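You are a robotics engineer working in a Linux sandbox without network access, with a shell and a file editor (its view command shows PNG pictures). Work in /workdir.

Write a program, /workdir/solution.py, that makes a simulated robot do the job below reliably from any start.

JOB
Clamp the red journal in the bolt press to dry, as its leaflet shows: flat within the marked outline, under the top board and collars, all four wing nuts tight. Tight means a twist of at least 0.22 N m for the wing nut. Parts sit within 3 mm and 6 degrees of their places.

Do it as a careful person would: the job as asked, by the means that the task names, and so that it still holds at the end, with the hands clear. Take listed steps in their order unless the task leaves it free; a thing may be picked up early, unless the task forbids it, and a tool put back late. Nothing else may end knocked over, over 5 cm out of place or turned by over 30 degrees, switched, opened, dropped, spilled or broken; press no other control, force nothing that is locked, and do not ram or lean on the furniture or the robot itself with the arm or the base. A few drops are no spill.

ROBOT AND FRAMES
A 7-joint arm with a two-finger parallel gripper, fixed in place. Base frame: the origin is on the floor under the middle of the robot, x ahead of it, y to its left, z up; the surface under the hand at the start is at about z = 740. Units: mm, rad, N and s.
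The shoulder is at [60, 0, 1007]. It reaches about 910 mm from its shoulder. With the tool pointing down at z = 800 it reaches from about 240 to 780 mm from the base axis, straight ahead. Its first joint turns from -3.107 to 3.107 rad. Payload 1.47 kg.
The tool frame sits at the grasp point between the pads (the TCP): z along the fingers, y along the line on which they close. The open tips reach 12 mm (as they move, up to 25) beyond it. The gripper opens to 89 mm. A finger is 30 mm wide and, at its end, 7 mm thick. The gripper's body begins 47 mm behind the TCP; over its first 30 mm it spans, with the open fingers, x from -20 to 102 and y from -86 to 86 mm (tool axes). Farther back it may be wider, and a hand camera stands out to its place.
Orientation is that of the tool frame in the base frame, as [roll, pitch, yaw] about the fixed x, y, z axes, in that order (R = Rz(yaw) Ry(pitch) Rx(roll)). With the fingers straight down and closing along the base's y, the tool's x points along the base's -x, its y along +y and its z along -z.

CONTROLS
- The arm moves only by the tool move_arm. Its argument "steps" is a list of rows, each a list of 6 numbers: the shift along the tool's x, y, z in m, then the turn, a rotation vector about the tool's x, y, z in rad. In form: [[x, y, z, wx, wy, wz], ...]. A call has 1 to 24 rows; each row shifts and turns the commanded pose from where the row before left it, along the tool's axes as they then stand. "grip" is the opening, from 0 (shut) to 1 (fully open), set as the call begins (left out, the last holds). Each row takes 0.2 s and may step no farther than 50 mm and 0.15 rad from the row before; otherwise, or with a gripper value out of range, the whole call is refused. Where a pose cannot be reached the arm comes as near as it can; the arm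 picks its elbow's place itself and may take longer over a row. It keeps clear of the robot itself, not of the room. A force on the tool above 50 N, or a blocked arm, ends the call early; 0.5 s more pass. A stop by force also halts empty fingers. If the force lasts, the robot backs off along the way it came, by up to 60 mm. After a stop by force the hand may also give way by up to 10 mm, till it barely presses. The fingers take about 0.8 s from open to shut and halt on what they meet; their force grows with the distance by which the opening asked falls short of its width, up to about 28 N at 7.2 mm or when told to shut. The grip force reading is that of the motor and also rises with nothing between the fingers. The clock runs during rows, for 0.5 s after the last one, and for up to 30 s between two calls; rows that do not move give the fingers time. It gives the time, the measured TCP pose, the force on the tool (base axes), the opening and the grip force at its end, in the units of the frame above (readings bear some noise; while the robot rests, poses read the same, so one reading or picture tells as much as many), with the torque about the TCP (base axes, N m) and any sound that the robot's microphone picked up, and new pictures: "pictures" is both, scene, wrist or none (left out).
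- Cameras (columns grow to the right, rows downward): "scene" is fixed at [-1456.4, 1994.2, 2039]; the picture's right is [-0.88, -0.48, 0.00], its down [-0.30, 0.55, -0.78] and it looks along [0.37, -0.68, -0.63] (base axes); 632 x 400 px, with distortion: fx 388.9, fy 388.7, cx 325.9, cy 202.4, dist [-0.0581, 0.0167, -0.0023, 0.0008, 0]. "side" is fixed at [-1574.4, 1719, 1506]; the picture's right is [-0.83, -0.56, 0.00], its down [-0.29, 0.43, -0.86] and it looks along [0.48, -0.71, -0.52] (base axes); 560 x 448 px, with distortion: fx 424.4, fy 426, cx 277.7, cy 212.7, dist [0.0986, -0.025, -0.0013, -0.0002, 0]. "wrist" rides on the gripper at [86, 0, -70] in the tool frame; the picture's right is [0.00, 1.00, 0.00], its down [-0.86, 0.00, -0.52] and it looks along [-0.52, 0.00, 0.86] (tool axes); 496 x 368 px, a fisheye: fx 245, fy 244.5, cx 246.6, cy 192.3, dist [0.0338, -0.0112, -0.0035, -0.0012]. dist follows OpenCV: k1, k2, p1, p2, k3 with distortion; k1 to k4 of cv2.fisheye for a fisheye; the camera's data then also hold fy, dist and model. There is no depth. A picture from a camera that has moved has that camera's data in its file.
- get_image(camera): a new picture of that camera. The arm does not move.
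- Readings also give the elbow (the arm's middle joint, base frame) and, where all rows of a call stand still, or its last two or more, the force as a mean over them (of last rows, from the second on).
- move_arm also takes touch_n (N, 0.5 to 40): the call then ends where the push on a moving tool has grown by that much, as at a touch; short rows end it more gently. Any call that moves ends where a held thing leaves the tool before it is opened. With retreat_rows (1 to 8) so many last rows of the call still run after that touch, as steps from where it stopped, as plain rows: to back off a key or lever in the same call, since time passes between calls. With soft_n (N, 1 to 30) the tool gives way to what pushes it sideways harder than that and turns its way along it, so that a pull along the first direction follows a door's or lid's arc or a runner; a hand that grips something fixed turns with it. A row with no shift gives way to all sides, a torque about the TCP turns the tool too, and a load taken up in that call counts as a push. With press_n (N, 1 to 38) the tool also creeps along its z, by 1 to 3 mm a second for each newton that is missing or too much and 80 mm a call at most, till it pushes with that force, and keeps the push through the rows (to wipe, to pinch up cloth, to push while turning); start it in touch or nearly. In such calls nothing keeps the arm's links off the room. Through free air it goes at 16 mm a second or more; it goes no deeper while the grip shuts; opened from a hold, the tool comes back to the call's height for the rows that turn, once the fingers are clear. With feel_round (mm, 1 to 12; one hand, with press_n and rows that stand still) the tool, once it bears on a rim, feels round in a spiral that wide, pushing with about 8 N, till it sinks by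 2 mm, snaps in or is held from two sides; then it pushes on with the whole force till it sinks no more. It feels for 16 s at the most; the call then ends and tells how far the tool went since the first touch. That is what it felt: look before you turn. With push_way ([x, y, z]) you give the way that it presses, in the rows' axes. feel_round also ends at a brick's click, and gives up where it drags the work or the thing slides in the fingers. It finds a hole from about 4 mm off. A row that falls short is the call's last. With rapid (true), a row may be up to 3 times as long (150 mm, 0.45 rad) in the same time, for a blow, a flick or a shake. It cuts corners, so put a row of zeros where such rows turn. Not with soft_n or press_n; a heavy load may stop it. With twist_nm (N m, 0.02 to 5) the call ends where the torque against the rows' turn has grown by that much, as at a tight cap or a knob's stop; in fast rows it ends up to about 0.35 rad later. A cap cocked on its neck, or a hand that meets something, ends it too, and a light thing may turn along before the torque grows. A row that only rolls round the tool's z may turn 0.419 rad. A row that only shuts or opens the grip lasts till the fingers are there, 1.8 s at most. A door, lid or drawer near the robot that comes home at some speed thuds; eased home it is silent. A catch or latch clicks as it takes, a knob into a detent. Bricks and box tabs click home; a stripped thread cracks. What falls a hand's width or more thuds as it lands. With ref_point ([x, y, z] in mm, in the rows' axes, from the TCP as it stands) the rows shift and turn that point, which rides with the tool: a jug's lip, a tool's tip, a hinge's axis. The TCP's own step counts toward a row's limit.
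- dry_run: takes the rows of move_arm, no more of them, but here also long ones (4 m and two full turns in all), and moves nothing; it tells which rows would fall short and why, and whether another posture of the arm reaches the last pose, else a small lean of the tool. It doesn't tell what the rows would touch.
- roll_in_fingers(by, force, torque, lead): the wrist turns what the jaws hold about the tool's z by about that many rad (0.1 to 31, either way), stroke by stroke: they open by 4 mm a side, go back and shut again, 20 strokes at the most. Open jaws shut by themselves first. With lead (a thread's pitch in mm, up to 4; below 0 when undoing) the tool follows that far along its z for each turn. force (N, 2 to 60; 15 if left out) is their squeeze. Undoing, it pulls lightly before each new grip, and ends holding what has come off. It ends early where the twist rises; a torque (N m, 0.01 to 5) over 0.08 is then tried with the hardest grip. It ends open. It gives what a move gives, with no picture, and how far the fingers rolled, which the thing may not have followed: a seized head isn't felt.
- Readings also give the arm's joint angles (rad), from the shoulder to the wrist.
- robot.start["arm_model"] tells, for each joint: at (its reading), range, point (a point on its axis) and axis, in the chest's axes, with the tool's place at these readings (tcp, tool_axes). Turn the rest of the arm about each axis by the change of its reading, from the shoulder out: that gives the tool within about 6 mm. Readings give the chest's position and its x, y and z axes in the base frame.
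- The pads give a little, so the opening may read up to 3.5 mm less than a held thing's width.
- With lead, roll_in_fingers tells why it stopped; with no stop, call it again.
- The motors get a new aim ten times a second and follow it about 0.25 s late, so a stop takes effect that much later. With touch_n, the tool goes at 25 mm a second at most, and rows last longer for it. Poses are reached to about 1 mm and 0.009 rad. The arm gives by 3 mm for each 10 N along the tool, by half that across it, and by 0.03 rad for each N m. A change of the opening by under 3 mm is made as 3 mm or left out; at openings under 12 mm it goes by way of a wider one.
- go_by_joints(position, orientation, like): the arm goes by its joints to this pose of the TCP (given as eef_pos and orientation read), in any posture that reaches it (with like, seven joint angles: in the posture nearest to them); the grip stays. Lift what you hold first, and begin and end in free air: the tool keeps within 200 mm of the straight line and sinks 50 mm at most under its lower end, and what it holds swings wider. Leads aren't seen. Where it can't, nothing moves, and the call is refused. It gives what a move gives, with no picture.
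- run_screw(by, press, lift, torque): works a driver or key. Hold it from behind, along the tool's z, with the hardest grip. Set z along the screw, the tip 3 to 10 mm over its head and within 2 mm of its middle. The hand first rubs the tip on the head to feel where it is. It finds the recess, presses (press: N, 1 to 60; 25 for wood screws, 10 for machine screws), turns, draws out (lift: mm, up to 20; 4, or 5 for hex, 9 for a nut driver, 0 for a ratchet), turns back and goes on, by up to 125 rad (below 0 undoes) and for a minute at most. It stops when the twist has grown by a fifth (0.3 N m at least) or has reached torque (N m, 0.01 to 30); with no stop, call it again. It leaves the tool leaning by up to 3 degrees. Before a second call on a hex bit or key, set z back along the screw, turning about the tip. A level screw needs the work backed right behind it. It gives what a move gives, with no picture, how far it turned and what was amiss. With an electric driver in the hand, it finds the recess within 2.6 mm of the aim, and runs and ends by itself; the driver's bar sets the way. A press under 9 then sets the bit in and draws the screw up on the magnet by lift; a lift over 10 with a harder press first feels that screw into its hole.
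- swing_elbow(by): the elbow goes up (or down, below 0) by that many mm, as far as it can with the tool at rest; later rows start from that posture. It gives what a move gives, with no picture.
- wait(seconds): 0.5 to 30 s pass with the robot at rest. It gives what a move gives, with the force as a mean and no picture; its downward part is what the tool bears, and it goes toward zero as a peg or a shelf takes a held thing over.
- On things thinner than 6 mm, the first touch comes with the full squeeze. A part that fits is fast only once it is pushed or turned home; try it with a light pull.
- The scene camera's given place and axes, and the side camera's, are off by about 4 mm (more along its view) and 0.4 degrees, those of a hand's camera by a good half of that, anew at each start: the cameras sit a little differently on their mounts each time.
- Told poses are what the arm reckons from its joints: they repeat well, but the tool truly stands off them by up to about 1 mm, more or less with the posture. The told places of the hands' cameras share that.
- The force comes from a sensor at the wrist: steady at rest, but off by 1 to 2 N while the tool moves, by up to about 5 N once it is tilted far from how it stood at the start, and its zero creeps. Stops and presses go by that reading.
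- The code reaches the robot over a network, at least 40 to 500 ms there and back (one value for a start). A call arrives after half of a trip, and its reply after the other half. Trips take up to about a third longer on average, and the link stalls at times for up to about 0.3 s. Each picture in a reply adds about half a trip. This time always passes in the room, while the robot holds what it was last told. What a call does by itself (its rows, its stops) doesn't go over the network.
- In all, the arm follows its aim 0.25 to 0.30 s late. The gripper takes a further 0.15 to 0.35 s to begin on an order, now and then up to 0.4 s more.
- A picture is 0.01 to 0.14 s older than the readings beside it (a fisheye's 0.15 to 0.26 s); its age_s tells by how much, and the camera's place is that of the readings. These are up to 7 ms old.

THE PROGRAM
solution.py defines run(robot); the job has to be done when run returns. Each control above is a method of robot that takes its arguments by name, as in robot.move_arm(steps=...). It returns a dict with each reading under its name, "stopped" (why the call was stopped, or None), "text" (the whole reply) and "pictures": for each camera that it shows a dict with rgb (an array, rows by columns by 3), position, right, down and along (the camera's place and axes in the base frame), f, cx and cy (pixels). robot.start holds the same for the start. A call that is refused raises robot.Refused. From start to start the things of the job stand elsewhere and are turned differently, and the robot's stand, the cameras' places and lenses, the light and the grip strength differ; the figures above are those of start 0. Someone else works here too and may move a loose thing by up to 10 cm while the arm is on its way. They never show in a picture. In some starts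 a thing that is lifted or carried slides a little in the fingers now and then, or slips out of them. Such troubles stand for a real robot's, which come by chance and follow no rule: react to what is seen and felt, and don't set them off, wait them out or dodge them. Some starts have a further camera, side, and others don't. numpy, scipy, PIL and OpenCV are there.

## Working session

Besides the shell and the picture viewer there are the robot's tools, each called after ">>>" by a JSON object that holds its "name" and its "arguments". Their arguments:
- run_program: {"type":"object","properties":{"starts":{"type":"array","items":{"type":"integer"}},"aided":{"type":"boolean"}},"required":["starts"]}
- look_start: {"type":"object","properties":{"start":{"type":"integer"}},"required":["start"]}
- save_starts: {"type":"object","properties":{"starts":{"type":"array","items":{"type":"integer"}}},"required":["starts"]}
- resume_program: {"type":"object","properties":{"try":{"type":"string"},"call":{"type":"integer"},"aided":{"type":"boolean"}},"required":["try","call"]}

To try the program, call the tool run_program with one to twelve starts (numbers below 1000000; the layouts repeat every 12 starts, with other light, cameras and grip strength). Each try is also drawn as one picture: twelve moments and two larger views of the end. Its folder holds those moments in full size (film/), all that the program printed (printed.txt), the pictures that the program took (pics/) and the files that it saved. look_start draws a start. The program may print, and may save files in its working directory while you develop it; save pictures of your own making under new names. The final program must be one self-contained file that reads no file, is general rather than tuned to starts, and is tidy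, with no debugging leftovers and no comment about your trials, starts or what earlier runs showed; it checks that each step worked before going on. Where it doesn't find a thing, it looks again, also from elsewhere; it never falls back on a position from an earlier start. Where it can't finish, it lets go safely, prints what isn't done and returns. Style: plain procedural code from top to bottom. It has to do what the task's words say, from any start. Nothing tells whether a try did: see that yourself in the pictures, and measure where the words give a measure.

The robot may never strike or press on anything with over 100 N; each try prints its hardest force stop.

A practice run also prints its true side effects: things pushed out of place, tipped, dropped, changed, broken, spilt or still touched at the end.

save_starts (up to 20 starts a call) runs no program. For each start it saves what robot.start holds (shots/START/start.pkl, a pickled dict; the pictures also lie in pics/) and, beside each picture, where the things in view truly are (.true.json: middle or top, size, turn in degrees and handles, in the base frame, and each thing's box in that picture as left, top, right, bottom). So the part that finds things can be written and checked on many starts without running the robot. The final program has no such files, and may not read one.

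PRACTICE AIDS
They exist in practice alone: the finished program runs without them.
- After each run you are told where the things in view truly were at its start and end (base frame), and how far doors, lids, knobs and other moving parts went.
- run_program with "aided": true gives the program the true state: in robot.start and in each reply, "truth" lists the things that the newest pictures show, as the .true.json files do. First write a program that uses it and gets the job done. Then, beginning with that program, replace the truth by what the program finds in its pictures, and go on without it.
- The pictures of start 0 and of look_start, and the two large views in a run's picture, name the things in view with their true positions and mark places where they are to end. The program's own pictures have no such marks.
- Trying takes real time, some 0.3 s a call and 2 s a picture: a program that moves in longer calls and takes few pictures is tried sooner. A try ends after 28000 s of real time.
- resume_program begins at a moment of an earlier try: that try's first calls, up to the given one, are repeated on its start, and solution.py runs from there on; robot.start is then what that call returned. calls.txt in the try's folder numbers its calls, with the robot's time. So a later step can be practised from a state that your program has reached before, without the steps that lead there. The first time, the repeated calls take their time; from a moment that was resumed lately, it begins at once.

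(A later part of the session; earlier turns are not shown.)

```bash
cd /workdir; cat src/g_hand.py src/h_job.py src/x_run.py; cat dev/tail.py dev/mk.sh
```

```text
# ---------------------------------------------------------------- picking up and putting down

def grasp(cost, point, floor, yaw, tilt, width, inset=15):
    """An option to close on a point, with the fingers' lowest corner just over the floor.

    The point lies inset from the pads' edge; in a tilted hand it lies as far into their corner as it can.
    """
    height, side = point[2] - floor, 1 if tilt >= 0 else -1
    if tilt:
        inset = height * np.tan(np.pi / 4 - abs(tilt))
    tool = tool_pose(point - height * UP - side * inset * toward(yaw), yaw, tilt)
    return cost, tool @ pose((15 * side, 0, -tip_length(width))), width


def pick_up(thing, plan, refit, hover):
    """Hovers over a thing, places it from there, and takes it; gives what the plan said of the grasp."""
    for attempt in range(5):
        map_obstacles(without=thing)
        tool, joints, width, opening, *purpose = plan(thing)
        above = raised(tool, hover)
        if attempt and apart(above, S.tool) < 8 and np.linalg.norm(turn_between(above, S.tool)) < 0.15:
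            break
        map_obstacles()
        open_to(opening)
        travel(above, joints)
        refit(thing, look())
    else:
        raise Setback(f"the {thing.kind} doesn't stay in one place")
    settle_at(raised(tool, 30))
    if feel_to(tool) and S.tool[2, 3] > tool[2, 3] + 2.5:
        raise Setback(f'the fingers met something on their way down to the {thing.kind}')
    settle_at(shifted(tool, max(0, S.tool[2, 3] - tool[2, 3] - 0.5) * UP))
    grip = inverse(tool) @ thing.pose
    grip[::2, 3] += (inverse(S.tool) @ tool)[::2, 3]
    if not width[0] <= shut() <= width[1]:
        raise Setback(f"the fingers didn't close on the {thing.kind}")
    corners = np.vstack(SHAPES[thing.kind])
    S.held = SimpleNamespace(kind=thing.kind, grip=grip, width=S.opening, opening=opening, origin=S.tool, joints=joints,
                             points=apply(grip, skin(*zip(corners.min(0), corners.max(0)))))
    S.loose = [other for other in S.loose if other is not thing]
    map_obstacles()
    move_to(raised(S.tool, 45), step=12)
    return purpose


def refit_held(marks, steps):
    """Measures how the held thing sits in the fingers now."""
    view = look()
    guesses = [S.tool @ S.held.grip @ pose((0, 0, sunk)) for sunk in (0, -6, -12)]
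    T, score = max((refine([view], marks, guess, steps) for guess in guesses), key=lambda fit: fit[1])
    if score < 0.25:
        raise Setback(f'the {S.held.kind} has shifted too far in the fingers')
    S.held.grip = inverse(S.tool) @ T


def let_go():
    open_to(S.held.opening)
    move_to(raised(S.tool, 45), step=20)


def set_down(tool, joints):
    """Lowers the held thing till it rests, lets go, and gives its pose."""
    travel(raised(tool, 50), joints)
    move_to(raised(tool, 14))
    if not feel_to(raised(tool, -6), step=1.5, force=3):
        raise Setback(f'nothing bears the {S.held.kind}')
    resting = S.tool @ S.held.grip
    let_go()
    return resting


def free_spots():
    """Places on the table, within easy reach, with room all round."""
    room = cv2.distanceTransform(np.uint8(S.heights < S.table + 1), cv2.DIST_L2, 3) * CELL
    return [(min(room[i, j], 110), np.array([MAP_X[i], MAP_Y[j], S.table]))
            for i, j in product(range(0, len(MAP_X), 20), range(0, len(MAP_Y), 20))
            if room[i, j] > 55 and 420 < np.hypot(MAP_X[i], MAP_Y[j]) < 660]


def put_aside():
    """Puts the held part down in a free spot, the same way up as it was picked."""
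    part = S.held.origin @ S.held.grip
    middle = part[:3, 3] * (1, 1, 0) + (apply(part, np.vstack(SHAPES[S.held.kind]))[:, 2].min()) * UP
    options = []
    for room, spot in free_spots():
        for turn in np.arange(-3, 3.1, 0.5):
            tool = level(*spot, azimuth(spot) + turn - heading(S.held.origin)) @ shifted(S.held.origin, -middle)
            options.append((np.linalg.norm(spot - middle) / 250 - room / 60 + 0.3 * abs(turn), tool))
    kind = S.held.kind
    S.loose.append(SimpleNamespace(kind=kind, pose=set_down(*choose(options, [round(S.opening), S.held.opening])), floor=S.table))


def stand_up():
    """Swings a part that lay on its side upright, and stands it on the top board or the table."""
    kind, grip = S.held.kind, S.held.grip
    places = [(abs(x) / 50 + abs(turn), apply(S.press, (x, side * 42, BOARD_TOP)), heading(S.press) - side * np.pi / 2 + turn)
              for side in (1, -1) for x in (0, -30, 30) for turn in (0, -0.35, 0.35)]
    taken = [middle_of(part) for part in S.loose]
    places = [place for place in places if all(np.linalg.norm(place[1] - other) > 60 for other in taken)]
    places += [(4 - room / 60, spot, azimuth(spot) + turn) for room, spot in free_spots() for turn in (-1, 1)]
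    options = []
    for (cost, spot, yaw), lean in product(places, (0.05, 0.18, 0.3)):
        tool = tool_pose((0, 0, 0), yaw, np.pi / 2 - lean)
        foot = spot + RADII[kind] * np.sin(lean) * UP
        options.append((cost + 3 * lean, shifted(tool, foot - (tool @ grip)[:3, 3]), spot[2]))
    tool, joints, floor = choose(options, [round(S.opening), S.held.opening])
    resting = set_down(tool, joints)
    S.loose.append(SimpleNamespace(kind=kind, pose=level(*resting[:2, 3], floor, heading(resting)), floor=floor))


def plan_part(part):
    """The best grasp on a collar or nut: one fit to mount it, else to stand it up, else to fetch it nearer."""
    T, floor, nut = part.pose, part.floor + 2, part.kind == 'nut'
    span = heading(T)
    if is_upright(T) and nut:
        best = [grasp(0, apply(T, (0, 0, 19)), part.floor + PINCH_HEIGHT, span + flip, 0, 4) for flip in (0, np.pi)]
        holds = [(span, 9, 17), (span + np.pi / 2, 17, 41)]
    elif is_upright(T):
        yaws = azimuth(T[:3, 3]) + np.arange(-7, 8) * np.pi / 8
        best = [grasp(0, apply(T, (0, 0, 9)), floor, yaw, 0, 24) for yaw in yaws]
        holds = [(yaw, 9, 24) for yaw in yaws[4:11]]
    else:
        along, width, inset = (17, 41, 10) if nut else (6, 24, 4)
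        best = [grasp(0, apply(T, (0, 0, along)), floor, heading(T, 2), 0, width, inset)]
        holds = [(heading(T, 2), along, width), (span, 10 if nut else 6, 22 if nut else 12)]
    others = [grasp(abs(tilt) + 2 * abs(skew), apply(T, (0, 0, along)), floor, yaw + flip + skew, tilt, width)
              for (yaw, along, width), flip, tilt, skew in product(holds, (0, np.pi), (0, 0.3, 0.55, 0.8, 1.0), (0, -0.2, 0.2))]
    for purpose, options in (('mount' if is_upright(T) else 'stand up', best), ('fetch', others)):
        for gap in (16, 8):
            for width in sorted({option[2] for option in options}, reverse=True):
                try:
                    opening = max(width + gap, 22)
                    tool, joints, _ = choose([option for option in options if option[2] == width], [width, opening], HOVER)
                except Setback:
                    continue
                widths = (width - 2, width + 3) if purpose == 'mount' else (width - 11, width + 5)
                return tool, joints, widths, opening, purpose
    raise Setback(f'no clear way to grasp the {part.kind}')


def refit_part(part, view):
    T, overlap = fit_part(view, part.kind, [*middle_of(part)[:2], part.floor])
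    if overlap < 0.55:
        raise Setback(f"the {part.kind} isn't where it was")
    part.pose = T


def take_part(kind):
    """Ends with a collar or nut held upright in an upright hand."""
    part = min(loose(kind), key=lambda part: apart(part.pose, S.press) + 150 * S.random.random() * (S.setbacks > 1))
    for _ in range(5):
        purpose, = pick_up(part, plan_part, refit_part, HOVER)
        if purpose == 'mount':
            return
        stand_up() if purpose == 'stand up' else put_aside()
        part = S.loose[-1]
    raise Setback(f"the {kind} won't stand upright")


# ---------------------------------------------------------------- the journal

def plan_journal(journal):
    edge = apply(journal.pose, (0, 0, JOURNAL[1]))
    options = [grasp(0, edge, edge[2] - 20, heading(journal.pose) + flip, 0, 24) for flip in (0, np.pi)]
    return *choose(options, [50], 70)[:2], (20, 27), 50


def refit_journal(journal, view):
    T, score = locate(view, EDGE_MARKS, journal.pose, 30, 0.3)
    if score < 0.7:
        raise Setback("the journal isn't where it was")
    journal.pose = S.rest = T


def lay_journal():
    """Sets the journal's spine on the far line of the outline, and lets its front edge down on a finger."""
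    pick_up(loose('journal')[0], plan_journal, refit_journal, 70)
    options = []
    for side, flip, slope in product((0, np.pi), (0, np.pi), (0.66, 0.78, 0.56)):
        near = S.press @ level(0, 0, 0, side)
        leaning = near @ pose((0, -JOURNAL[1] / 2 - 1, 0), (slope - np.pi / 2, 0, 0)) @ level(0, -JOURNAL[2] / 2, 0, flip)
        tool = leaning @ inverse(S.held.grip)
        fingertip = apply(tool, (0, -32 * np.sign(tool[2, 1]), tip_length(50)))
        low = shifted(tool, apply(near, (0, JOURNAL[1] / 2 - 8, 3)) - fingertip)
        options.append((4 * abs(slope - 0.66), low, leaning, near[:3, 1]))
    low, joints, leaning, outward = choose(options, [50], 70)
    travel(raised(leaning @ inverse(S.held.grip), 70), joints)
    refit_held(EDGE_MARKS, (1, 0, 2, 0, 0.02, 0))
    tool = leaning @ inverse(S.held.grip)
    move_to(raised(tool, 70))
    if feel_to(raised(tool, 6)) or not feel_to(raised(tool, -8), step=1.5, force=3):
        raise Setback("the journal didn't meet the base where it should")
    open_to(50)
    S.journal_in = True
    feel_to(low, step=3, force=8)
    move_to(shifted(S.tool, 32 * outward), step=3)
    move_to(raised(S.tool, 60))
    map_obstacles()


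def push_journal(spot, normal, proud):
    """Pushes one side of the journal back to its line with the shut fingers."""
    end = apply(S.press, spot + (7 - 0.2) * normal + (9 + tip_length(0)) * UP)
    way = S.press[:3, :3] @ normal
    yaw = np.arctan2(way[1], way[0])
    S.journal_in = False
    map_obstacles()
    start, joints = choose([(0, tool_pose(end + (proud + 5) * way, yaw + turn)) for turn in (np.pi / 2, -np.pi / 2)], [0], 70)
    S.journal_in = True
    map_obstacles()
    travel(raised(start, 70), joints)
    move_to(raised(start, 24))
    if not feel_to(start):
        feel_to(shifted(start, -(proud + 5) * way), step=1.5, force=6)
        move_to(shifted(S.tool, 4 * way))
    move_to(raised(S.tool, 70))


def square_journal():
    """Nudges the journal till it lies evenly within the outline."""
    open_to(0)
    half_x, half_y = JOURNAL[0] / 2, JOURNAL[1] / 2
    sides = [(np.array([x, side * half_y, 0]), np.array([0, side, 0])) for side in (1, -1) for x in (-50, 50)]
    sides += [(np.array([side * half_x, 0, 0]), np.array([side, 0, 0])) for side in (1, -1)]
    for _ in range(12):
        journal, score = locate(measure_press(), COVER_MARKS, S.press, 50, 0.6)
        if score < 1.3:
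            raise Setback("the journal doesn't lie flat on the base")
        off = inverse(S.press) @ journal
        corners = box(JOURNAL)
        if np.abs(apply(off, corners) - corners).max() < 1.2:
            return
        proud = [(apply(off, spot) - spot) @ normal for spot, normal in sides]
        worst = int(np.argmax(proud))
        spot, normal = sides[worst]
        if worst < 4 and proud[worst ^ 1] > 0.6 * proud[worst]:
            spot = spot * (0, 1, 0)
        push_journal(spot, normal, proud[worst] + 15 * abs(off[1, 0]))
    raise Setback("the journal won't stay within the outline")


# ---------------------------------------------------------------- board and collars

def slip_over_bolts(tool, depth):
    """Lowers the held thing from over the bolts' tips, where tool has it, by depth; tells whether it went on."""
    settle_at(raised(tool, 7))
    feel_to(raised(S.tool, -7 - depth - 3), step=2)
    for _ in range(2):
        if tool[2, 3] - S.tool[2, 3] < depth - 2:
            send([STILL] * 3, press_n=8, feel_round=4, push_way=(-S.tool[2, :3]).tolist())
    return tool[2, 3] - S.tool[2, 3] > 0.6 * depth


def plan_board(board):
    middle = apply(board.pose, (0, 0, BOARD[2] + 20))
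    options = [grasp(2 * abs(tilt), middle, middle[2] - 16, heading(board.pose) + flip, tilt, 20)
               for flip in (0, np.pi) for tilt in (0, 0.2, 0.4, 0.6, -0.2)]
    return *choose(options, [20, 44], 90)[:2], (16, 23), 44


def refit_board(board, view):
    rough, score = scan([view], BOARD_MARKS, board.pose, 30, 0.3)
    board.pose, holes = locate(view, HOLE_MARKS, rough, 6, 0.05)
    if score < 2 or holes < 0.2:
        raise Setback("the top board isn't where it was")


def put_board_on():
    pick_up(loose('board')[0], plan_board, refit_board, 90)
    places = [S.press @ level(0, 0, BOLT_LENGTH, flip) for flip in (0, np.pi)]
    tool, joints, place = choose([(0, place @ inverse(S.held.grip), place) for place in places], [20, 44], 30)
    travel(raised(tool, 30), joints)
    for _ in range(2):
        refit_held(HOLE_MARKS, (1, 1, 2, 0, 0, 0.01))
        if slip_over_bolts(place @ inverse(S.held.grip), BOLT_LENGTH - JOURNAL[2]):
            S.board_on = True
            let_go()
            map_obstacles()
            return
        move_to(raised(tool, 30))
    raise Setback("the top board didn't go over the bolts")


def bolt_tip(bolt):
    return apply(S.press, BOLTS[bolt] + BOLT_LENGTH * UP)


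def aim_at_bolt(bolt, yaws, openings):
    """Brings the held part over a bolt and places that bolt anew; gives the tool's pose with the part on its tip."""
    def over(yaw):
        tool = tool_pose((0, 0, 0), yaw)
        return shifted(tool, bolt_tip(bolt) - (tool @ S.held.grip)[:3, 3])

    tool, joints = choose([(0, over(yaw)) for yaw in yaws], openings, 40)
    travel(raised(tool, 40), joints)
    refit_bolt(bolt, look())
    return over(heading(tool))


def refit_bolt(bolt, view):
    press, overlap = fit_solids(view, 'grey', bolt_solids([bolt]), S.press, 0)
    if overlap < 0.45 or apart(press, S.press) > 8:
        raise Setback("the bolt isn't where it was")
    S.press = press


def put_collar_on(bolt):
    take_part('collar')
    yaws = azimuth(bolt_tip(bolt)) + np.arange(-2, 2.1, 0.5)
    for _ in range(2):
        if slip_over_bolts(aim_at_bolt(bolt, yaws, [24, 40]), BOLT_LENGTH - BOARD_TOP):
            S.collars.add(bolt)
            let_go()
            map_obstacles()
            return
        move_to(raised(S.tool, 30))
    raise Setback("the collar didn't go over its bolt")


# ---------------------------------------------------------------- wing nuts

def roll(angle, step, **options):
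    count = int(abs(angle) / step) + 1
    return send([[0, 0, 0, 0, 0, angle / count]] * count, **options)


def stroke_start(bolt):
    """The yaw from which a half turn clockwise is best made."""
    tip = bolt_tip(bolt)
    over = tip + (tip_length(50) + 2) * UP

    def room(start):
        return min(clearance(apply(tool_pose(over, start - turn), hand_points(52))) for turn in np.linspace(0, np.pi, 9))

    return max(azimuth(tip) + np.pi / 2 + np.array([0, 0.5, -0.5]), key=lambda start: min(room(start), 1))


def start_nut(bolt):
    """Sets a nut on its bolt and turns it till the thread holds it."""
    take_part('nut')
    start = stroke_start(bolt)
    for _ in range(3):
        tool = aim_at_bolt(bolt, [start], [4])
        if slip_over_bolts(tool, NUT_SINKS):
            axis = apply(inverse(S.tool), bolt_tip(bolt))
            roll(np.pi, 0.145, press_n=5, ref_point=[axis[0], axis[1], 0])
            seated = S.tool
            if feel_to(raised(seated, 5), step=1):
                foot = (seated @ S.held.grip)[2, 3]
                S.nuts[bolt] = SimpleNamespace(yaw=heading(seated), height=foot - S.press[2, 3], start=start)
                open_to(52)
                map_obstacles()
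                return
        move_to(raised(S.tool, 30))
    raise Setback("the nut didn't take the thread")


def turn_nut(bolt, twist, step):
    """One stroke of at most half a turn or so; gives the angle, and whether the twist stopped it."""
    nut = S.nuts[bolt]
    yaw = nut.start + wrap(nut.yaw - nut.start + 1, np.pi) - 1
    tool = tool_pose(apply(S.press, BOLTS[bolt] + (nut.height + PINCH_HEIGHT + tip_length(4)) * UP), yaw)
    open_to(52)
    if apart(tool, S.tool) > 5:
        if S.tool[2, 3] < tool[2, 3] + 30:
            move_to(raised(S.tool, 45))
        travel(raised(tool, 45), choose([(0, tool)], [52], 45)[1])
        feel_to(tool)
    else:
        roll(0.5 - (yaw - heading(S.tool) + 0.5) % (2 * np.pi), 0.41)
    settle_at(tool)
    if not 2 < shut() < 8:
        raise Setback("the fingers didn't close on the nut's wings")
    before = S.tool
    stopped = roll(yaw - nut.start + np.pi, step, twist_nm=twist)
    turned = (heading(before) - heading(S.tool) + 1) % (2 * np.pi) - 1
    nut.yaw, nut.height = heading(S.tool), nut.height - PITCH * turned / (2 * np.pi)
    if turned > 2.5:
        S.press = shifted(S.press, 0.7 * ((before + S.tool)[:3, 3] / 2 - bolt_tip(bolt)) * (1, 1, 0))
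    return turned, bool(stopped)


def run_nut_down(bolt):
    for _ in range(24):
        if turn_nut(bolt, 0.1, 0.2)[1]:
            return
    raise Setback("the nut doesn't come down on its collar")


def tighten_nuts():
    for bolt in range(4):
        while not turn_nut(bolt, 0.35, 0.04)[1]:
            pass
    open_to(52)
    move_to(raised(S.tool, 120))


# ---------------------------------------------------------------- the job

def recover():
    """Puts down what is held and finds everything anew."""
    if S.held:
        move_to(raised(S.tool, 30))
        set_down(S.held.origin, S.held.joints)
    else:
        open_to(min(S.opening + 12, 89) if S.reply['gripper_force'] > 10 else S.opening)
        move_to(raised(S.tool, 40))
    take_stock()
    if S.calibrated:
        measure_press()


def persist(step, *arguments):
    """Does a step, and begins it anew after a setback."""
    for S.setbacks in range(6):
        try:
            if S.setbacks:
                recover()
            return step(*arguments)
        except Setback as setback:
            print(f'Setback: {setback}.')
    raise Setback('too many setbacks')


def begin(robot):
    vars(S).clear()
    vars(S).update(robot=robot, held=None, camera_fix=np.eye(4), calibrated=False, surveys=0, setbacks=0, press=np.eye(4),
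                   journal_in=False, board_on=False, collars=set(), nuts={}, random=np.random.default_rng(0))
    note(robot.start)
    learn_arm(robot.start)
    S.lens = apply(inverse(S.tool), robot.start['pictures']['wrist']['position'])
    S.table = TABLE
    S.heights = np.full((len(MAP_X), len(MAP_Y)), S.table + 115, np.float32)


def run(robot):
    begin(robot)
    persist(take_stock)
    persist(measure_bench)
    persist(lay_journal)
    persist(square_journal)
    persist(put_board_on)
    persist(take_stock)
    persist(measure_press)
    for bolt in range(4):
        persist(put_collar_on, bolt)
    for bolt in range(4):
        persist(start_nut, bolt)
        persist(run_nut_down, bolt)
    persist(tighten_nuts)


# ======== development logging (not part of the final program)
import pickle as _pk, traceback as _tb, time as _time, sys as _sys
np.set_printoptions(precision=2, suppress=True, linewidth=200)
_log = None
_n = [0]
def LOG(*a):
    global _log
    if _log is None: _log = open('log.txt', 'w')
    print(*a, file=_log, flush=True)
def _fmt(x):
    if isinstance(x, np.ndarray) and x.shape == (4, 4): return f'<{x[0,3]:.1f} {x[1,3]:.1f} {x[2,3]:.1f} y{np.degrees(heading(x)):.1f} z{x[2,2]:.2f}>'
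    if isinstance(x, (tuple, list)): return '(' + ', '.join(_fmt(e) for e in x[:8]) + ')'
    if isinstance(x, (float, np.floating)): return f'{x:.2f}'
    if isinstance(x, SimpleNamespace): return f'{x.kind}{_fmt(x.pose)}' if hasattr(x, 'pose') else 'ns'
    return str(x)[:70] if not callable(x) else x.__name__
class _Robot:
    def __init__(s, r): s.r = r; s.start = r.start; s.Refused = r.Refused
    def __getattr__(s, name):
        def call(**k):
            _n[0] += 1
            try: r = getattr(s.r, name)(**k)
            except s.r.Refused as e: LOG('REFUSED', name, e); raise
            f = _sys._getframe(1); st = []
            while f and f.f_code.co_name != 'persist' and len(st) < 12:
                if f.f_code.co_name not in ('w', 'send', '<listcomp>', 'run'): st.append(f.f_code.co_name)
                f = f.f_back
            o = {a: b for a, b in k.items() if a not in ('steps', 'position', 'orientation', 'like', 'push_way', 'ref_point', 'pictures')}
            extra = [l for l in r['text'].split('\n') if not any(l.startswith(p) for p in ('time_s', 'eef_pos', 'orientation', 'contact_force', 'torque', 'gripper_', 'joint', 'elbow', 'chest', 'stopped', 'mean force', 'pic', 'wrist'))]
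            LOG(f"  #{_n[0]} {r['time_s']} {'<'.join(st[:3])} n{len(k.get('steps', []))} {_fmt([f'{a}={_fmt(b)}' for a, b in o.items()]) if o else ''} {r['eef_pos']} y{np.degrees(r['orientation'][2]):.1f} F{r['contact_force']} Tz{r['torque'][2]} w{r['gripper_width']}/{r['gripper_force']:.0f}", ('q' + str(np.array(r['joint angles']))) if name != 'move_arm' or 'twist_nm' in k else '', (r['stopped'] or '')[:75], *extra)
            return r
        return call
def _trace(name, show_args=False):
    fn = globals()[name]
    def w(*a, **k):
        t = _time.process_time()
        try: r = fn(*a, **k)
        except Setback as e: LOG(f'{name} SETBACK {e}'); raise
        LOG(f'{name}', _fmt([x for x in a if not isinstance(x, (list, SimpleNamespace)) or hasattr(x, 'pose')]) if show_args else '', '->', _fmt(r), f'cpu{_time.process_time() - t:.1f}')
        return r
    w.__name__ = name; globals()[name] = w
for _f in ('calibrate', 'find_parts', 'locate', 'plan_part', 'plan_board', 'plan_journal', 'slip_over_bolts', 'turn_nut', 'find'): _trace(_f)
for _f in ('fit_part', 'push_journal', 'persist'): _trace(_f, True)
_fs = fit_solids
def fit_solids(view, colour, solids, guess, turn_step):
    r = _fs(view, colour, solids, guess, turn_step)
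    if _sys._getframe(1).f_code.co_name in ('refit_bolt', 'measure_press'): LOG('bolts', _fmt(guess), '->', _fmt(r))
    return r
_rh = refit_held
def refit_held(*a):
    g = S.held.grip; _rh(*a); d = inverse(g) @ S.held.grip; LOG('held moved', d[:3, 3], np.degrees(turn_between(np.eye(4), d)))
_look = look
def look():
    v = _look(); f = _sys._getframe(1)
    while f.f_code.co_name in ('look_from', 'look_down_on', '<listcomp>'): f = f.f_back
    name = f'v{_n[0]:04d}_{f.f_code.co_name}'
    _pk.dump(dict(pictures={'wrist': S.reply['pictures']['wrist']}, eef=S.tool[:3, 3], R=S.tool[:3, :3], r={'gripper_width': S.opening}, truth=S.reply.get('truth'),
                  fix=S.camera_fix, press=S.press, table=S.table, held=S.held, collars=set(S.collars), board_on=S.board_on), open(name + '.pkl', 'wb'))
    if S.reply.get('truth'):
        LOG('truth', ' | '.join(f"{t['name'].split()[-1]} {t['centre']} {t['yaw']:.0f} t{t['tilt']}" for t in S.reply['truth'] if 'centre' in t and t['name'] in ('bolt press', 'red journal', 'top board', 'wing nut', 'black collar') and np.hypot(t['centre'][0] - S.tool[0, 3], t['centre'][1] - S.tool[1, 3]) < 110))
    return v
_run = run
def run(robot):
    try: _run(_Robot(robot))
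    except Exception: LOG(_tb.format_exc()); print(_tb.format_exc()[-600:])
    LOG('END', S.reply['time_s'])
#!/bin/bash
# mk.sh [final | extra tail]
cd /workdir
cat src/[a-x]_*.py > solution.py
if [ "$1" != final ]; then cat dev/tail.py $1 >> solution.py; fi
python3 -c "import ast;ast.parse(open('/workdir/solution.py').read())"
```

```bash
cd /workdir; ls runs/009_start0 | head -60; grep -v '^  #' runs/009_start0/log.txt | cut -c1-260 | head -70
```

```text
calls.txt
film
film.png
log.txt
pics
printed.txt
solution.py
v0003_survey.pkl
v0005_survey.pkl
v0007_survey.pkl
v0009_survey.pkl
v0011_survey.pkl
v0013_survey.pkl
v0016_measure_bench.pkl
v0020_measure_bench.pkl
v0024_measure_bench.pkl
v0028_measure_bench.pkl
v0038_pick_up.pkl
v0049_refit_held.pkl
v0062_measure_press.pkl
v0072_measure_press.pkl
v0082_measure_press.pkl
v0092_measure_press.pkl
v0102_measure_press.pkl
v0112_measure_press.pkl
v0122_measure_press.pkl
v0132_measure_press.pkl
v0142_measure_press.pkl
v0152_measure_press.pkl
v0162_measure_press.pkl
v0172_measure_press.pkl
v0184_survey.pkl
v0186_survey.pkl
v0189_survey.pkl
v0192_survey.pkl
v0195_survey.pkl
truth collar [380.0, -33.0, 746.0] -26 t0 | collar [365.0, 69.0, 746.0] 100 t0
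truth 
truth nut [594.0, 180.0, 748.0] 38 t90 | nut [691.0, 226.0, 748.0] -135 t90
truth press [549.0, -85.0, 790.0] 12 t0 | journal [565.0, 76.0, 801.0] 176 t90
truth board [549.0, -314.0, 762.0] -152 t0
truth 
find  -> <546.0 -84.0 774.0 y11.5 z1.00> cpu2.1
find  -> <562.0 76.0 748.0 y-4.9 z1.00> cpu1.2
find  -> <546.0 -314.0 740.0 y27.9 z1.00> cpu2.5
fit_part (collar, [375.69 -31.19 740.  ]) -> (<376.1 -31.1 740.0 y0.0 z1.00>, 0.74) cpu0.0
fit_part (nut, [687.58 226.41 740.  ]) -> (<694.7 219.1 748.4 y-135.5 z0.00>, 0.79) cpu0.1
fit_part (collar, [360.71  72.71 740.  ]) -> (<361.1 72.3 740.0 y0.0 z1.00>, 0.82) cpu0.0
fit_part (collar, [736.1   66.33 740.  ]) -> (<735.7 66.0 740.0 y0.0 z1.00>, 0.83) cpu0.0
fit_part (nut, [588.54 180.29 740.  ]) -> (<581.9 189.4 748.4 y38.4 z0.00>, 0.80) cpu0.1
fit_part (nut, [698.09 117.38 740.  ]) -> (<702.6 107.9 748.4 y-154.6 z0.00>, 0.70) cpu0.1
fit_part (nut, [528.05 173.25 740.  ]) -> (<537.7 177.4 748.4 y-67.5 z0.00>, 0.77) cpu0.1
fit_part (collar, [764.47 137.42 740.  ]) -> (<763.5 138.7 740.0 y0.0 z1.00>, 0.81) cpu0.0
fit_part (nut, [ 574.45 -323.55  740.  ]) -> (<585.5 -323.2 748.4 y-66.3 z0.00>, 0.21) cpu0.1
find_parts  -> (collar<376.1 -31.1 740.0 y0.0 z1.00>, nut<694.7 219.1 748.4 y-135.5 z0.00>, collar<361.1 72.3 740.0 y0.0 z1.00>, collar<735.7 66.0 740.0 y0.0 z1.00>, nut<581.9 189.4 748.4 y38.4 z0.00>, nut<702.6 107.9 748.4 y-154.6 z0.00>, nut<537.7 177.4 748.
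persist (take_stock) -> None cpu7.8
truth press [549.0, -85.0, 790.0] 12 t0
truth press [549.0, -85.0, 790.0] 12 t0
truth press [549.0, -85.0, 790.0] 12 t0
truth press [549.0, -85.0, 790.0] 12 t0
calibrate  -> (<547.5 -85.6 774.0 y11.8 z1.00>, 0.11) cpu0.1
calibrate  -> (<547.6 -85.6 773.8 y11.7 z1.00>, 0.11) cpu0.1
persist (measure_bench) -> None cpu1.0
plan_journal  -> (<562.0 76.0 859.6 y-4.9 z-1.00>, [ 0.16  0.16 -0.01  1.96  0.    1.02  0.23], (20, 27), 50) cpu0.1
truth journal [565.0, 76.0, 801.0] 176 t90 | nut [531.0, 172.0, 748.0] -68 t90 | nut [594.0, 180.0, 748.0] 38 t90
locate  -> (<563.6 75.3 748.0 y-3.9 z1.00>, 1.24) cpu0.1
plan_journal  -> (<563.6 75.3 859.6 y-3.9 z-1.00>, [ 0.14  0.17  0.01  1.95 -0.    1.03  0.22], (20, 27), 50) cpu0.1
truth press [549.0, -85.0, 790.0] 12 t0 | journal [552.0, -106.0, 884.0] -168 t38
held moved [16.86 -0.   -5.43] [-0.   -7.75  0.  ]
persist (lay_journal) -> None cpu0.9
truth press [549.0, -85.0, 790.0] 12 t0 | journal [543.0, -93.0, 786.0] -175 t0
bolts <548.6 -85.6 773.8 y12.2 z1.00> -> (<547.7 -85.7 773.8 y11.9 z1.00>, 0.76)
locate  -> (<541.6 -93.4 773.8 y5.0 z1.00>, 1.89) cpu0.0
push_journal ([ 50. -53.   0.], [ 0 -1  0], 13.79) -> None cpu0.1
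truth press [549.0, -85.0, 790.0] 12 t0 | journal [543.0, -93.0, 786.0] -175 t0
bolts <548.7 -83.7 773.8 y11.5 z1.00> -> (<547.8 -84.7 773.8 y11.8 z1.00>, 0.81)
locate  -> (<541.7 -92.4 773.8 y5.0 z1.00>, 1.84) cpu0.0
push_journal ([ 50. -53.   0.], [ 0 -1  0], 13.55) -> None cpu0.1
truth press [549.0, -85.0, 790.0] 12 t0 | journal [544.0, -93.0, 786.0] -175 t0
bolts <548.8 -84.7 773.8 y11.3 z1.00> -> (<547.7 -84.6 773.8 y11.8 z1.00>, 0.80)
locate  -> (<541.8 -92.5 773.8 y5.1 z1.00>, 1.82) cpu0.0
push_journal ([ 50. -53.   0.], [ 0 -1  0], 13.75) -> None cpu0.1
truth press [549.0, -85.0, 790.0] 12 t0 | journal [544.0, -93.0, 786.0] -175 t0
bolts <548.7 -83.6 773.8 y11.4 z1.00> -> (<547.9 -84.7 773.8 y11.9 z1.00>, 0.80)
locate  -> (<542.5 -92.6 773.8 y5.2 z1.00>, 1.83) cpu0.0
push_journal ([ 50. -53.   0.], [ 0 -1  0], 13.80) -> None cpu0.1
truth press [549.0, -85.0, 790.0] 12 t0 | journal [544.0, -93.0, 786.0] -175 t0
bolts <548.9 -83.7 773.8 y11.4 z1.00> -> (<548.0 -84.6 773.8 y11.8 z1.00>, 0.80)
locate  -> (<542.5 -92.5 773.8 y5.1 z1.00>, 1.84) cpu0.0
push_journal ([ 50. -53.   0.], [ 0 -1  0], 13.91) -> None cpu0.1
truth press [549.0, -85.0, 790.0] 12 t0 | journal [545.0, -93.0, 786.0] -175 t0
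bolts <549.0 -84.6 773.8 y11.4 z1.00> -> (<547.6 -84.6 773.8 y11.8 z1.00>, 0.81)
locate  -> (<542.6 -92.6 773.8 y5.2 z1.00>, 1.84) cpu0.0
push_journal ([ 50. -53.   0.], [ 0 -1  0], 13.93) -> None cpu0.1
truth press [549.0, -85.0, 790.0] 12 t0 | journal [545.0, -93.0, 786.0] -175 t0
bolts <548.6 -83.6 773.8 y11.4 z1.00> -> (<547.7 -84.6 773.8 y11.8 z1.00>, 0.80)
locate  -> (<543.4 -92.9 773.8 y5.3 z1.00>, 1.86) cpu0.0
push_journal ([ 50. -53.   0.], [ 0 -1  0], 14.31) -> None cpu0.1
truth press [549.0, -85.0, 790.0] 12 t0 | journal [545.0, -94.0, 786.0] -175 t0
bolts <548.7 -84.6 773.8 y11.4 z1.00> -> (<547.6 -84.7 773.8 y11.9 z1.00>, 0.80)
locate  -> (<543.6 -93.2 773.8 y5.4 z1.00>, 1.85) cpu0.0
push_journal ([ 50. -53.   0.], [ 0 -1  0], 14.38) -> None cpu0.1
truth press [549.0, -85.0, 790.0] 12 t0 | journal [546.0, -94.0, 786.0] -175 t0
bolts <549.6 -84.7 773.8 y11.5 z1.00> -> (<547.9 -84.8 773.8 y11.8 z1.00>, 0.80)
locate  -> (<544.1 -93.4 773.8 y5.4 z1.00>, 1.85) cpu0.0
push_journal ([ 50. -53.   0.], [ 0 -1  0], 14.58) -> None cpu0.1
```

```bash
cd /workdir; sed -n '/calibrate/,$p' runs/009_start0/log.txt | cut -c1-230 | sed -n 1,90p
```

```text
calibrate  -> (<547.5 -85.6 774.0 y11.8 z1.00>, 0.11) cpu0.1
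  #29 52.0 move_to<travel<measure_bench n1  [535.8, -91.5, 934.7] y-144.4 F[0.3, 0.0, -0.1] Tz0.01 w0.0/22  
  #30 55.5 swing_to<travel<measure_bench n0  [546.1, -83.8, 935.3] y-9.6 F[-0.1, -0.1, 0.2] Tz0.01 w0.0/23 q[-0.12  0.11 -0.06  2.    0.01  1.03 -0.01] 
  #31 56.8 move_to<travel<measure_bench n3  [546.2, -84.0, 860.7] y-10.2 F[0.0, -0.2, -0.1] Tz0.01 w0.0/22  
  #32 57.9 move_to<measure_bench n2  [546.1, -84.1, 810.8] y-9.7 F[0.1, -0.2, -0.1] Tz0.0 w0.0/22  
  #33 60.7 feel_to<measure_bench n17 (touch_n=3) [546.7, -84.7, 798.8] y-9.7 F[0.2, -0.1, 0.2] Tz0.01 w0.0/23  stopped in row 11: the force on the tool changed by as much as was asked; t
  #34 62.0 feel_to<measure_bench n9 (touch_n=3) [546.5, -84.6, 798.8] y-9.7 F[0.2, 0.0, -0.2] Tz0.01 w0.0/23  stopped in row 3: the force on the tool changed by as much as was asked; th
  #35 63.0 move_to<measure_bench n2  [544.8, -83.5, 860.5] y-9.7 F[0.1, 0.0, -0.5] Tz0.01 w0.0/22  
calibrate  -> (<547.6 -85.6 773.8 y11.7 z1.00>, 0.11) cpu0.1
persist (measure_bench) -> None cpu1.0
plan_journal  -> (<562.0 76.0 859.6 y-4.9 z-1.00>, [ 0.16  0.16 -0.01  1.96  0.    1.02  0.23], (20, 27), 50) cpu0.1
  #36 65.0 open_to<pick_up<lay_journal n1 (grip=0.56) [545.2, -83.6, 860.7] y-9.7 F[0.1, -0.1, -0.1] Tz0.01 w50.0/0  
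  #37 66.8 move_to<travel<pick_up n5  [563.4, 75.4, 930.3] y-5.2 F[0.0, -0.2, -0.2] Tz0.0 w50.0/0  
  #38 67.7 look<look<pick_up n1  [563.0, 75.7, 929.8] y-5.1 F[-0.1, 0.0, -0.4] Tz0.0 w50.0/0  
truth journal [565.0, 76.0, 801.0] 176 t90 | nut [531.0, 172.0, 748.0] -68 t90 | nut [594.0, 180.0, 748.0] 38 t90
locate  -> (<563.6 75.3 748.0 y-3.9 z1.00>, 1.24) cpu0.1
plan_journal  -> (<563.6 75.3 859.6 y-3.9 z-1.00>, [ 0.14  0.17  0.01  1.95 -0.    1.03  0.22], (20, 27), 50) cpu0.1
  #39 69.2 settle_at<pick_up<lay_journal n3  [563.7, 74.9, 889.4] y-3.9 F[0.2, 0.3, -0.2] Tz0.0 w50.0/0  
  #40 71.5 feel_to<pick_up<lay_journal n8 (touch_n=4) [563.8, 75.7, 859.9] y-3.9 F[-0.1, -0.1, -0.1] Tz0.01 w50.0/0  
  #41 72.6 settle_at<pick_up<lay_journal n2  [563.8, 75.7, 860.1] y-3.9 F[-0.2, -0.1, -0.1] Tz0.0 w50.0/0  
  #42 73.8 settle_at<pick_up<lay_journal n2  [562.9, 75.0, 859.1] y-3.9 F[0.3, 0.0, 0.0] Tz0.01 w50.0/0  
  #43 74.9 settle_at<pick_up<lay_journal n2  [563.8, 75.6, 859.3] y-3.9 F[0.1, 0.1, -0.1] Tz0.01 w50.0/0  
  #44 76.6 shut<pick_up<lay_journal n1 (grip=0.00) [563.5, 75.6, 860.4] y-3.9 F[0.6, 0.3, -0.2] Tz0.02 w24.1/28  
  #45 78.1 move_to<pick_up<lay_journal n4  [563.7, 75.2, 905.1] y-3.9 F[-0.1, 0.0, -2.6] Tz-0.01 w24.1/28  
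  #46 80.1 move_to<travel<lay_journal n4  [563.0, 75.4, 1020.7] y-3.9 F[0.1, 0.0, -2.6] Tz0.01 w24.1/28  
  #47 82.1 swing_to<travel<lay_journal n0  [542.0, -58.9, 987.9] y11.7 F[-0.3, 0.2, -2.7] Tz0.02 w24.1/28 q[ 0.12  0.05  0.12  2.12 -0.98  1.25  0.51] 
  #48 83.2 move_to<travel<lay_journal n2  [543.2, -60.3, 921.0] y11.7 F[-0.1, 0.3, -2.9] Tz0.01 w24.1/28  
  #49 84.1 look<look<refit_held n1  [542.6, -60.9, 920.9] y11.6 F[-0.5, 0.3, -2.7] Tz0.05 w24.1/28  
truth press [549.0, -85.0, 790.0] 12 t0 | journal [552.0, -106.0, 884.0] -168 t38
held moved [16.86 -0.   -5.43] [-0.   -7.75  0.  ]
  #50 85.4 move_to<lay_journal n2  [540.4, -54.2, 925.8] y5.9 F[-0.3, 0.3, -2.8] Tz0.04 w24.1/28  
  #51 89.6 feel_to<lay_journal n17 (touch_n=4) [540.6, -54.6, 861.2] y5.4 F[0.7, 0.5, -2.9] Tz0.08 w24.1/28  
  #52 91.0 feel_to<lay_journal n10 (touch_n=3) [540.1, -53.8, 859.9] y5.3 F[0.1, 0.0, -1.5] Tz0.06 w24.1/28  stopped in row 3: the force on the tool changed by as much as was asked; th
  #53 92.1 feel_to<lay_journal n9 (touch_n=3) [539.9, -53.8, 860.1] y5.2 F[-0.7, 0.2, -1.1] Tz0.01 w24.1/28  stopped in row 2: the force on the tool changed by as much as was asked; th
  #54 93.6 open_to<lay_journal n1 (grip=0.56) [539.8, -53.9, 860.0] y5.8 F[-0.4, 0.2, -1.4] Tz0.01 w49.7/0  
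  #55 97.5 feel_to<lay_journal n16 (touch_n=8) [538.7, -42.7, 816.5] y11.5 F[-0.1, 0.3, -1.6] Tz0.0 w49.7/0  
  #56 100.5 move_to<lay_journal n11  [532.7, -11.1, 816.1] y11.5 F[0.1, 0.2, -0.4] Tz-0.01 w49.7/0  
  #57 101.6 move_to<lay_journal n2  [532.8, -11.2, 876.6] y11.5 F[-0.2, 0.2, -0.6] Tz0.01 w49.7/0  
persist (lay_journal) -> None cpu0.9
  #58 103.3 open_to<square_journal n1 (grip=0.00) [533.0, -11.0, 876.4] y11.4 F[-0.3, 0.2, -0.5] Tz0.02 w0.0/16  
  #59 104.5 move_to<travel<look_from n2  [532.9, -10.8, 930.9] y11.5 F[-0.3, 0.4, -0.5] Tz0.02 w0.0/16  
  #60 106.5 swing_to<travel<look_from n0  [539.0, -44.4, 935.8] y-78.4 F[0.1, -0.2, 0.0] Tz0.0 w0.0/15 q[ 0.05  0.06 -0.12  2.07 -0.05  1.    1.32] 
  #61 107.4 move_to<travel<look_from n1  [539.4, -44.7, 933.4] y-78.2 F[0.3, 0.1, 0.0] Tz0.0 w0.0/16  
  #62 108.3 look<look<look_from n1  [539.4, -44.7, 933.5] y-78.2 F[0.2, 0.2, 0.0] Tz0.0 w0.0/16  
truth press [549.0, -85.0, 790.0] 12 t0 | journal [543.0, -93.0, 786.0] -175 t0
bolts <548.6 -85.6 773.8 y12.2 z1.00> -> (<547.7 -85.7 773.8 y11.9 z1.00>, 0.76)
locate  -> (<541.6 -93.4 773.8 y5.0 z1.00>, 1.89) cpu0.0
  #63 111.5 swing_to<travel<push_journal n0  [613.5, -152.9, 934.9] y11.9 F[0.1, 0.0, 0.0] Tz0.0 w0.0/16 q[-0.23  0.38 -0.05  1.64  0.02  1.13 -0.49] 
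  #64 112.7 move_to<travel<push_journal n2  [612.2, -152.3, 877.5] y11.8 F[0.2, -0.1, -0.1] Tz0.0 w0.0/16  
  #65 113.8 move_to<push_journal<square_journal n2  [613.1, -151.7, 831.5] y11.8 F[0.2, 0.0, 0.1] Tz0.01 w0.0/16  
  #66 115.8 feel_to<push_journal<square_journal n6 (touch_n=4) [612.6, -151.9, 814.9] y11.8 F[-0.3, 0.0, 0.6] Tz0.01 w0.0/16  stopped in row 6: the force on the tool changed by as much as was asked; th
  #67 116.9 feel_to<push_journal<square_journal n2 (touch_n=4) [612.7, -151.9, 814.9] y11.8 F[-0.1, -0.1, 0.5] Tz0.01 w0.0/16  stopped in row 2: the force on the tool changed by as much as was asked; th
  #68 118.2 move_to<push_journal<square_journal n3  [612.2, -152.0, 884.1] y11.8 F[0.2, 0.1, -0.4] Tz0.01 w0.0/16  
push_journal ([ 50. -53.   0.], [ 0 -1  0], 13.79) -> None cpu0.1
  #69 119.4 move_to<travel<look_from n2  [612.2, -152.2, 935.2] y11.8 F[0.1, 0.0, -0.3] Tz0.0 w0.0/16  
  #70 122.1 swing_to<travel<look_from n0  [555.9, -127.2, 935.5] y102.1 F[0.2, 0.1, 0.2] Tz0.01 w0.0/16 q[-0.27  0.18 -0.01  1.9   0.06  1.08 -2.08] 
  #71 123.0 move_to<travel<look_from n1  [555.8, -126.2, 933.4] y101.5 F[0.2, -0.1, -0.1] Tz0.01 w0.0/16  
  #72 123.9 look<look<look_from n1  [555.8, -126.3, 933.5] y101.5 F[0.2, 0.0, 0.0] Tz0.01 w0.0/16  
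truth press [549.0, -85.0, 790.0] 12 t0 | journal [543.0, -93.0, 786.0] -175 t0
bolts <548.7 -83.7 773.8 y11.5 z1.00> -> (<547.8 -84.7 773.8 y11.8 z1.00>, 0.81)
locate  -> (<541.7 -92.4 773.8 y5.0 z1.00>, 1.84) cpu0.0
  #73 127.0 swing_to<travel<push_journal n0  [612.4, -151.7, 934.7] y11.9 F[0.1, -0.1, -0.2] Tz0.0 w0.0/16 q[-0.26  0.37 -0.01  1.65  0.    1.12 -0.48] 
  #74 128.1 move_to<travel<push_journal n2  [613.3, -150.6, 878.3] y11.4 F[0.2, 0.0, 0.4] Tz0.0 w0.0/16  
  #75 129.2 move_to<push_journal<square_journal n2  [612.4, -151.3, 832.3] y12.0 F[-0.1, 0.2, 0.1] Tz0.0 w0.0/16  
  #76 131.3 feel_to<push_journal<square_journal n7 (touch_n=4) [613.2, -151.3, 815.2] y12.0 F[-0.5, 0.1, 0.6] Tz0.02 w0.0/16  stopped in row 7: the force on the tool changed by as much as was asked; th
  #77 132.4 feel_to<push_journal<square_journal n2 (touch_n=4) [613.2, -151.3, 815.2] y11.9 F[-0.1, 0.1, 0.4] Tz0.01 w0.0/16  stopped in row 2: the force on the tool changed by as much as was asked; th
  #78 133.7 move_to<push_journal<square_journal n3  [612.7, -151.2, 884.6] y11.8 F[0.2, 0.2, -0.3] Tz0.01 w0.0/16  
push_journal ([ 50. -53.   0.], [ 0 -1  0], 13.55) -> None cpu0.1
  #79 135.0 move_to<travel<look_from n2  [612.4, -151.0, 934.7] y11.8 F[0.2, 0.1, 0.0] Tz0.01 w0.0/16  
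  #80 137.6 swing_to<travel<look_from n0  [555.8, -126.0, 935.6] y101.8 F[0.3, 0.1, -0.1] Tz0.01 w0.0/16 q[-0.31  0.19  0.05  1.9   0.04  1.08 -2.06] 
  #81 138.6 move_to<travel<look_from n1  [557.1, -125.5, 933.7] y101.8 F[0.0, -0.1, 0.2] Tz0.01 w0.0/16  
  #82 139.5 look<look<look_from n1  [556.9, -125.6, 933.7] y101.8 F[0.0, -0.1, 0.2] Tz0.01 w0.0/16  
truth press [549.0, -85.0, 790.0] 12 t0 | journal [544.0, -93.0, 786.0] -175 t0
bolts <548.8 -84.7 773.8 y11.3 z1.00> -> (<547.7 -84.6 773.8 y11.8 z1.00>, 0.80)
locate  -> (<541.8 -92.5 773.8 y5.1 z1.00>, 1.82) cpu0.0
  #83 142.5 swing_to<travel<push_journal n0  [613.1, -151.1, 935.0] y11.5 F[0.0, 0.0, 0.1] Tz0.01 w0.0/16 q[-0.25  0.37 -0.02  1.65  0.01  1.12 -0.47] 
  #84 143.7 move_to<travel<push_journal n2  [612.7, -151.7, 878.5] y12.1 F[0.1, 0.2, 0.2] Tz0.01 w0.0/16  
  #85 144.8 move_to<push_journal<square_journal n2  [612.3, -151.3, 830.8] y12.1 F[0.0, 0.1, 0.2] Tz0.01 w0.0/16  
  #86 146.8 feel_to<push_journal<square_journal n6 (touch_n=4) [613.2, -151.2, 815.3] y11.6 F[0.1, 0.0, 0.7] Tz0.0 w0.0/16  stopped in row 6: the force on the tool changed by as much as was asked; th
  #87 147.9 feel_to<push_journal<square_journal n2 (touch_n=4) [613.0, -151.1, 815.3] y11.6 F[0.0, 0.1, 0.5] Tz0.01 w0.0/16  stopped in row 2: the force on the tool changed by as much as was asked; th
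  #88 149.2 move_to<push_journal<square_journal n3  [612.5, -151.5, 884.8] y11.6 F[0.3, 0.0, -0.1] Tz0.02 w0.0/16  
push_journal ([ 50. -53.   0.], [ 0 -1  0], 13.75) -> None cpu0.1
  #89 150.4 move_to<travel<look_from n2  [612.9, -151.8, 934.6] y11.6 F[0.1, 0.1, -0.2] Tz0.01 w0.0/15  
  #90 153.1 swing_to<travel<look_from n0  [555.9, -125.9, 935.4] y101.9 F[0.1, 0.0, 0.1] Tz0.01 w0.0/16 q[-0.32  0.19  0.06  1.9   0.04  1.08 -2.06] 
  #91 154.0 move_to<travel<look_from n1  [556.2, -125.5, 934.3] y101.9 F[0.1, 0.2, 0.1] Tz0.01 w0.0/16  
  #92 154.9 look<look<look_from n1  [555.9, -125.4, 933.9] y101.9 F[0.0, 0.3, 0.0] Tz0.01 w0.0/16  
truth press [549.0, -85.0, 790.0] 12 t0 | journal [544.0, -93.0, 786.0] -175 t0
bolts <548.7 -83.6 773.8 y11.4 z1.00> -> (<547.9 -84.7 773.8 y11.9 z1.00>, 0.80)
locate  -> (<542.5 -92.6 773.8 y5.2 z1.00>, 1.83) cpu0.0
  #93 157.9 swing_to<travel<push_journal n0  [613.1, -151.5, 934.6] y11.9 F[-0.2, 0.1, 0.2] Tz0.02 w0.0/16 q[-0.25  0.37 -0.02  1.65  0.01  1.12 -0.48] 
```

```bash
cd /workdir; cat dev/vw.py dev/pk.py dev/off.py; python3 dev/pk.py runs/009_start0 >/dev/null; ls runs/009_start0/film runs/009_start0/*.png | head -50; python3 dev/vw.py /tmp/a.png 1.6 2 runs/009_start0/v0049*.png runs/009_start0/v0062*.png runs/009_start0/v0038*.png runs/009_start0/v0072*.png
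```

```text
import sys,cv2,numpy as np
# vw.py out scale cols files...
out,sc,cols=sys.argv[1],float(sys.argv[2]),int(sys.argv[3])
ims=[]
for f in sys.argv[4:]:
    im=cv2.imread(f); im=cv2.resize(im,None,fx=sc,fy=sc,interpolation=cv2.INTER_CUBIC if sc>1 else cv2.INTER_AREA)
    cv2.putText(im,f.split('/')[-1][:-4],(5,15),0,0.5,(0,255,0),1); ims.append(im)
H=max(i.shape[0] for i in ims);W=max(i.shape[1] for i in ims)
ims=[cv2.copyMakeBorder(i,0,H-i.shape[0],0,W-i.shape[1],0) for i in ims]
while len(ims)%cols: ims.append(np.zeros_like(ims[0]))
cv2.imwrite(out,np.vstack([np.hstack(ims[i:i+cols]) for i in range(0,len(ims),cols)]))
import pickle,glob,cv2,sys,os
R=sys.argv[1]
for f in sorted(glob.glob(R+'/*.pkl')):
    d=pickle.load(open(f,'rb'))
    if 'pictures' in d: cv2.imwrite(f[:-4]+'.png',d['pictures']['wrist']['rgb'][:,:,::-1])
import pickle,glob,time,sys
for f in sorted(glob.glob('/workdir/src/[a-w]_*.py')): exec(compile(open(f).read(),f,'exec'))
np.set_printoptions(precision=2,suppress=True,linewidth=170)
S.camera_fix=np.eye(4); S.table=740.
def load(f):
    d=pickle.load(open(f,'rb')); T=np.eye(4); T[:3,:3]=d['R']; T[:3,3]=d['eef']
    v=make_view(d['pictures']['wrist'],T,d['r']['gripper_width']); v.rgb=d['pictures']['wrist']['rgb']; v.d=d; return v
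def tr(s,name): return [t for t in pickle.load(open(f'/workdir/runs/007_start{s}/truth.pk','rb')) if t['name']==name]
def err(T,t,period=180): return np.r_[T[:2,3]-t['centre'][:2],wrap(np.degrees(heading(T))-t['yaw'],period)]
def maps(vs,names,out='/workdir/dev/v.png'):
    rows=[]
    for v in vs:
        im=v.rgb[...,::-1].copy(); c,_=cv2.findContours(np.uint8(v.seen),cv2.RETR_LIST,cv2.CHAIN_APPROX_NONE); cv2.drawContours(im,c,-1,(0,255,0),1)
        rows.append(np.hstack([im]+[cv2.cvtColor(np.uint8(255*v.maps[n]),cv2.COLOR_GRAY2BGR) for n in names]))
    cv2.imwrite(out,np.vstack(rows))
runs/009_start0/film.png
runs/009_start0/v0003_survey.png
runs/009_start0/v0005_survey.png
runs/009_start0/v0007_survey.png
runs/009_start0/v0009_survey.png
runs/009_start0/v0011_survey.png
runs/009_start0/v0013_survey.png
runs/009_start0/v0016_measure_bench.png
runs/009_start0/v0020_measure_bench.png
runs/009_start0/v0024_measure_bench.png
runs/009_start0/v0028_measure_bench.png
runs/009_start0/v0038_pick_up.png
runs/009_start0/v0049_refit_held.png
runs/009_start0/v0062_measure_press.png
runs/009_start0/v0072_measure_press.png
runs/009_start0/v0082_measure_press.png
runs/009_start0/v0092_measure_press.png
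runs/009_start0/v0102_measure_press.png
runs/009_start0/v0112_measure_press.png
runs/009_start0/v0122_measure_press.png
runs/009_start0/v0132_measure_press.png
runs/009_start0/v0142_measure_press.png
runs/009_start0/v0152_measure_press.png
runs/009_start0/v0162_measure_press.png
runs/009_start0/v0172_measure_press.png
runs/009_start0/v0184_survey.png
runs/009_start0/v0186_survey.png
runs/009_start0/v0189_survey.png
runs/009_start0/v0192_survey.png
runs/009_start0/v0195_survey.png

runs/009_start0/film:
00_0s.png
01_18s.png
02_49s.png
03_67s.png
04_83s.png
05_103s.png
06_134s.png
07_159s.png
08_189s.png
09_222s.png
10_277s.png
11_313s.png
```

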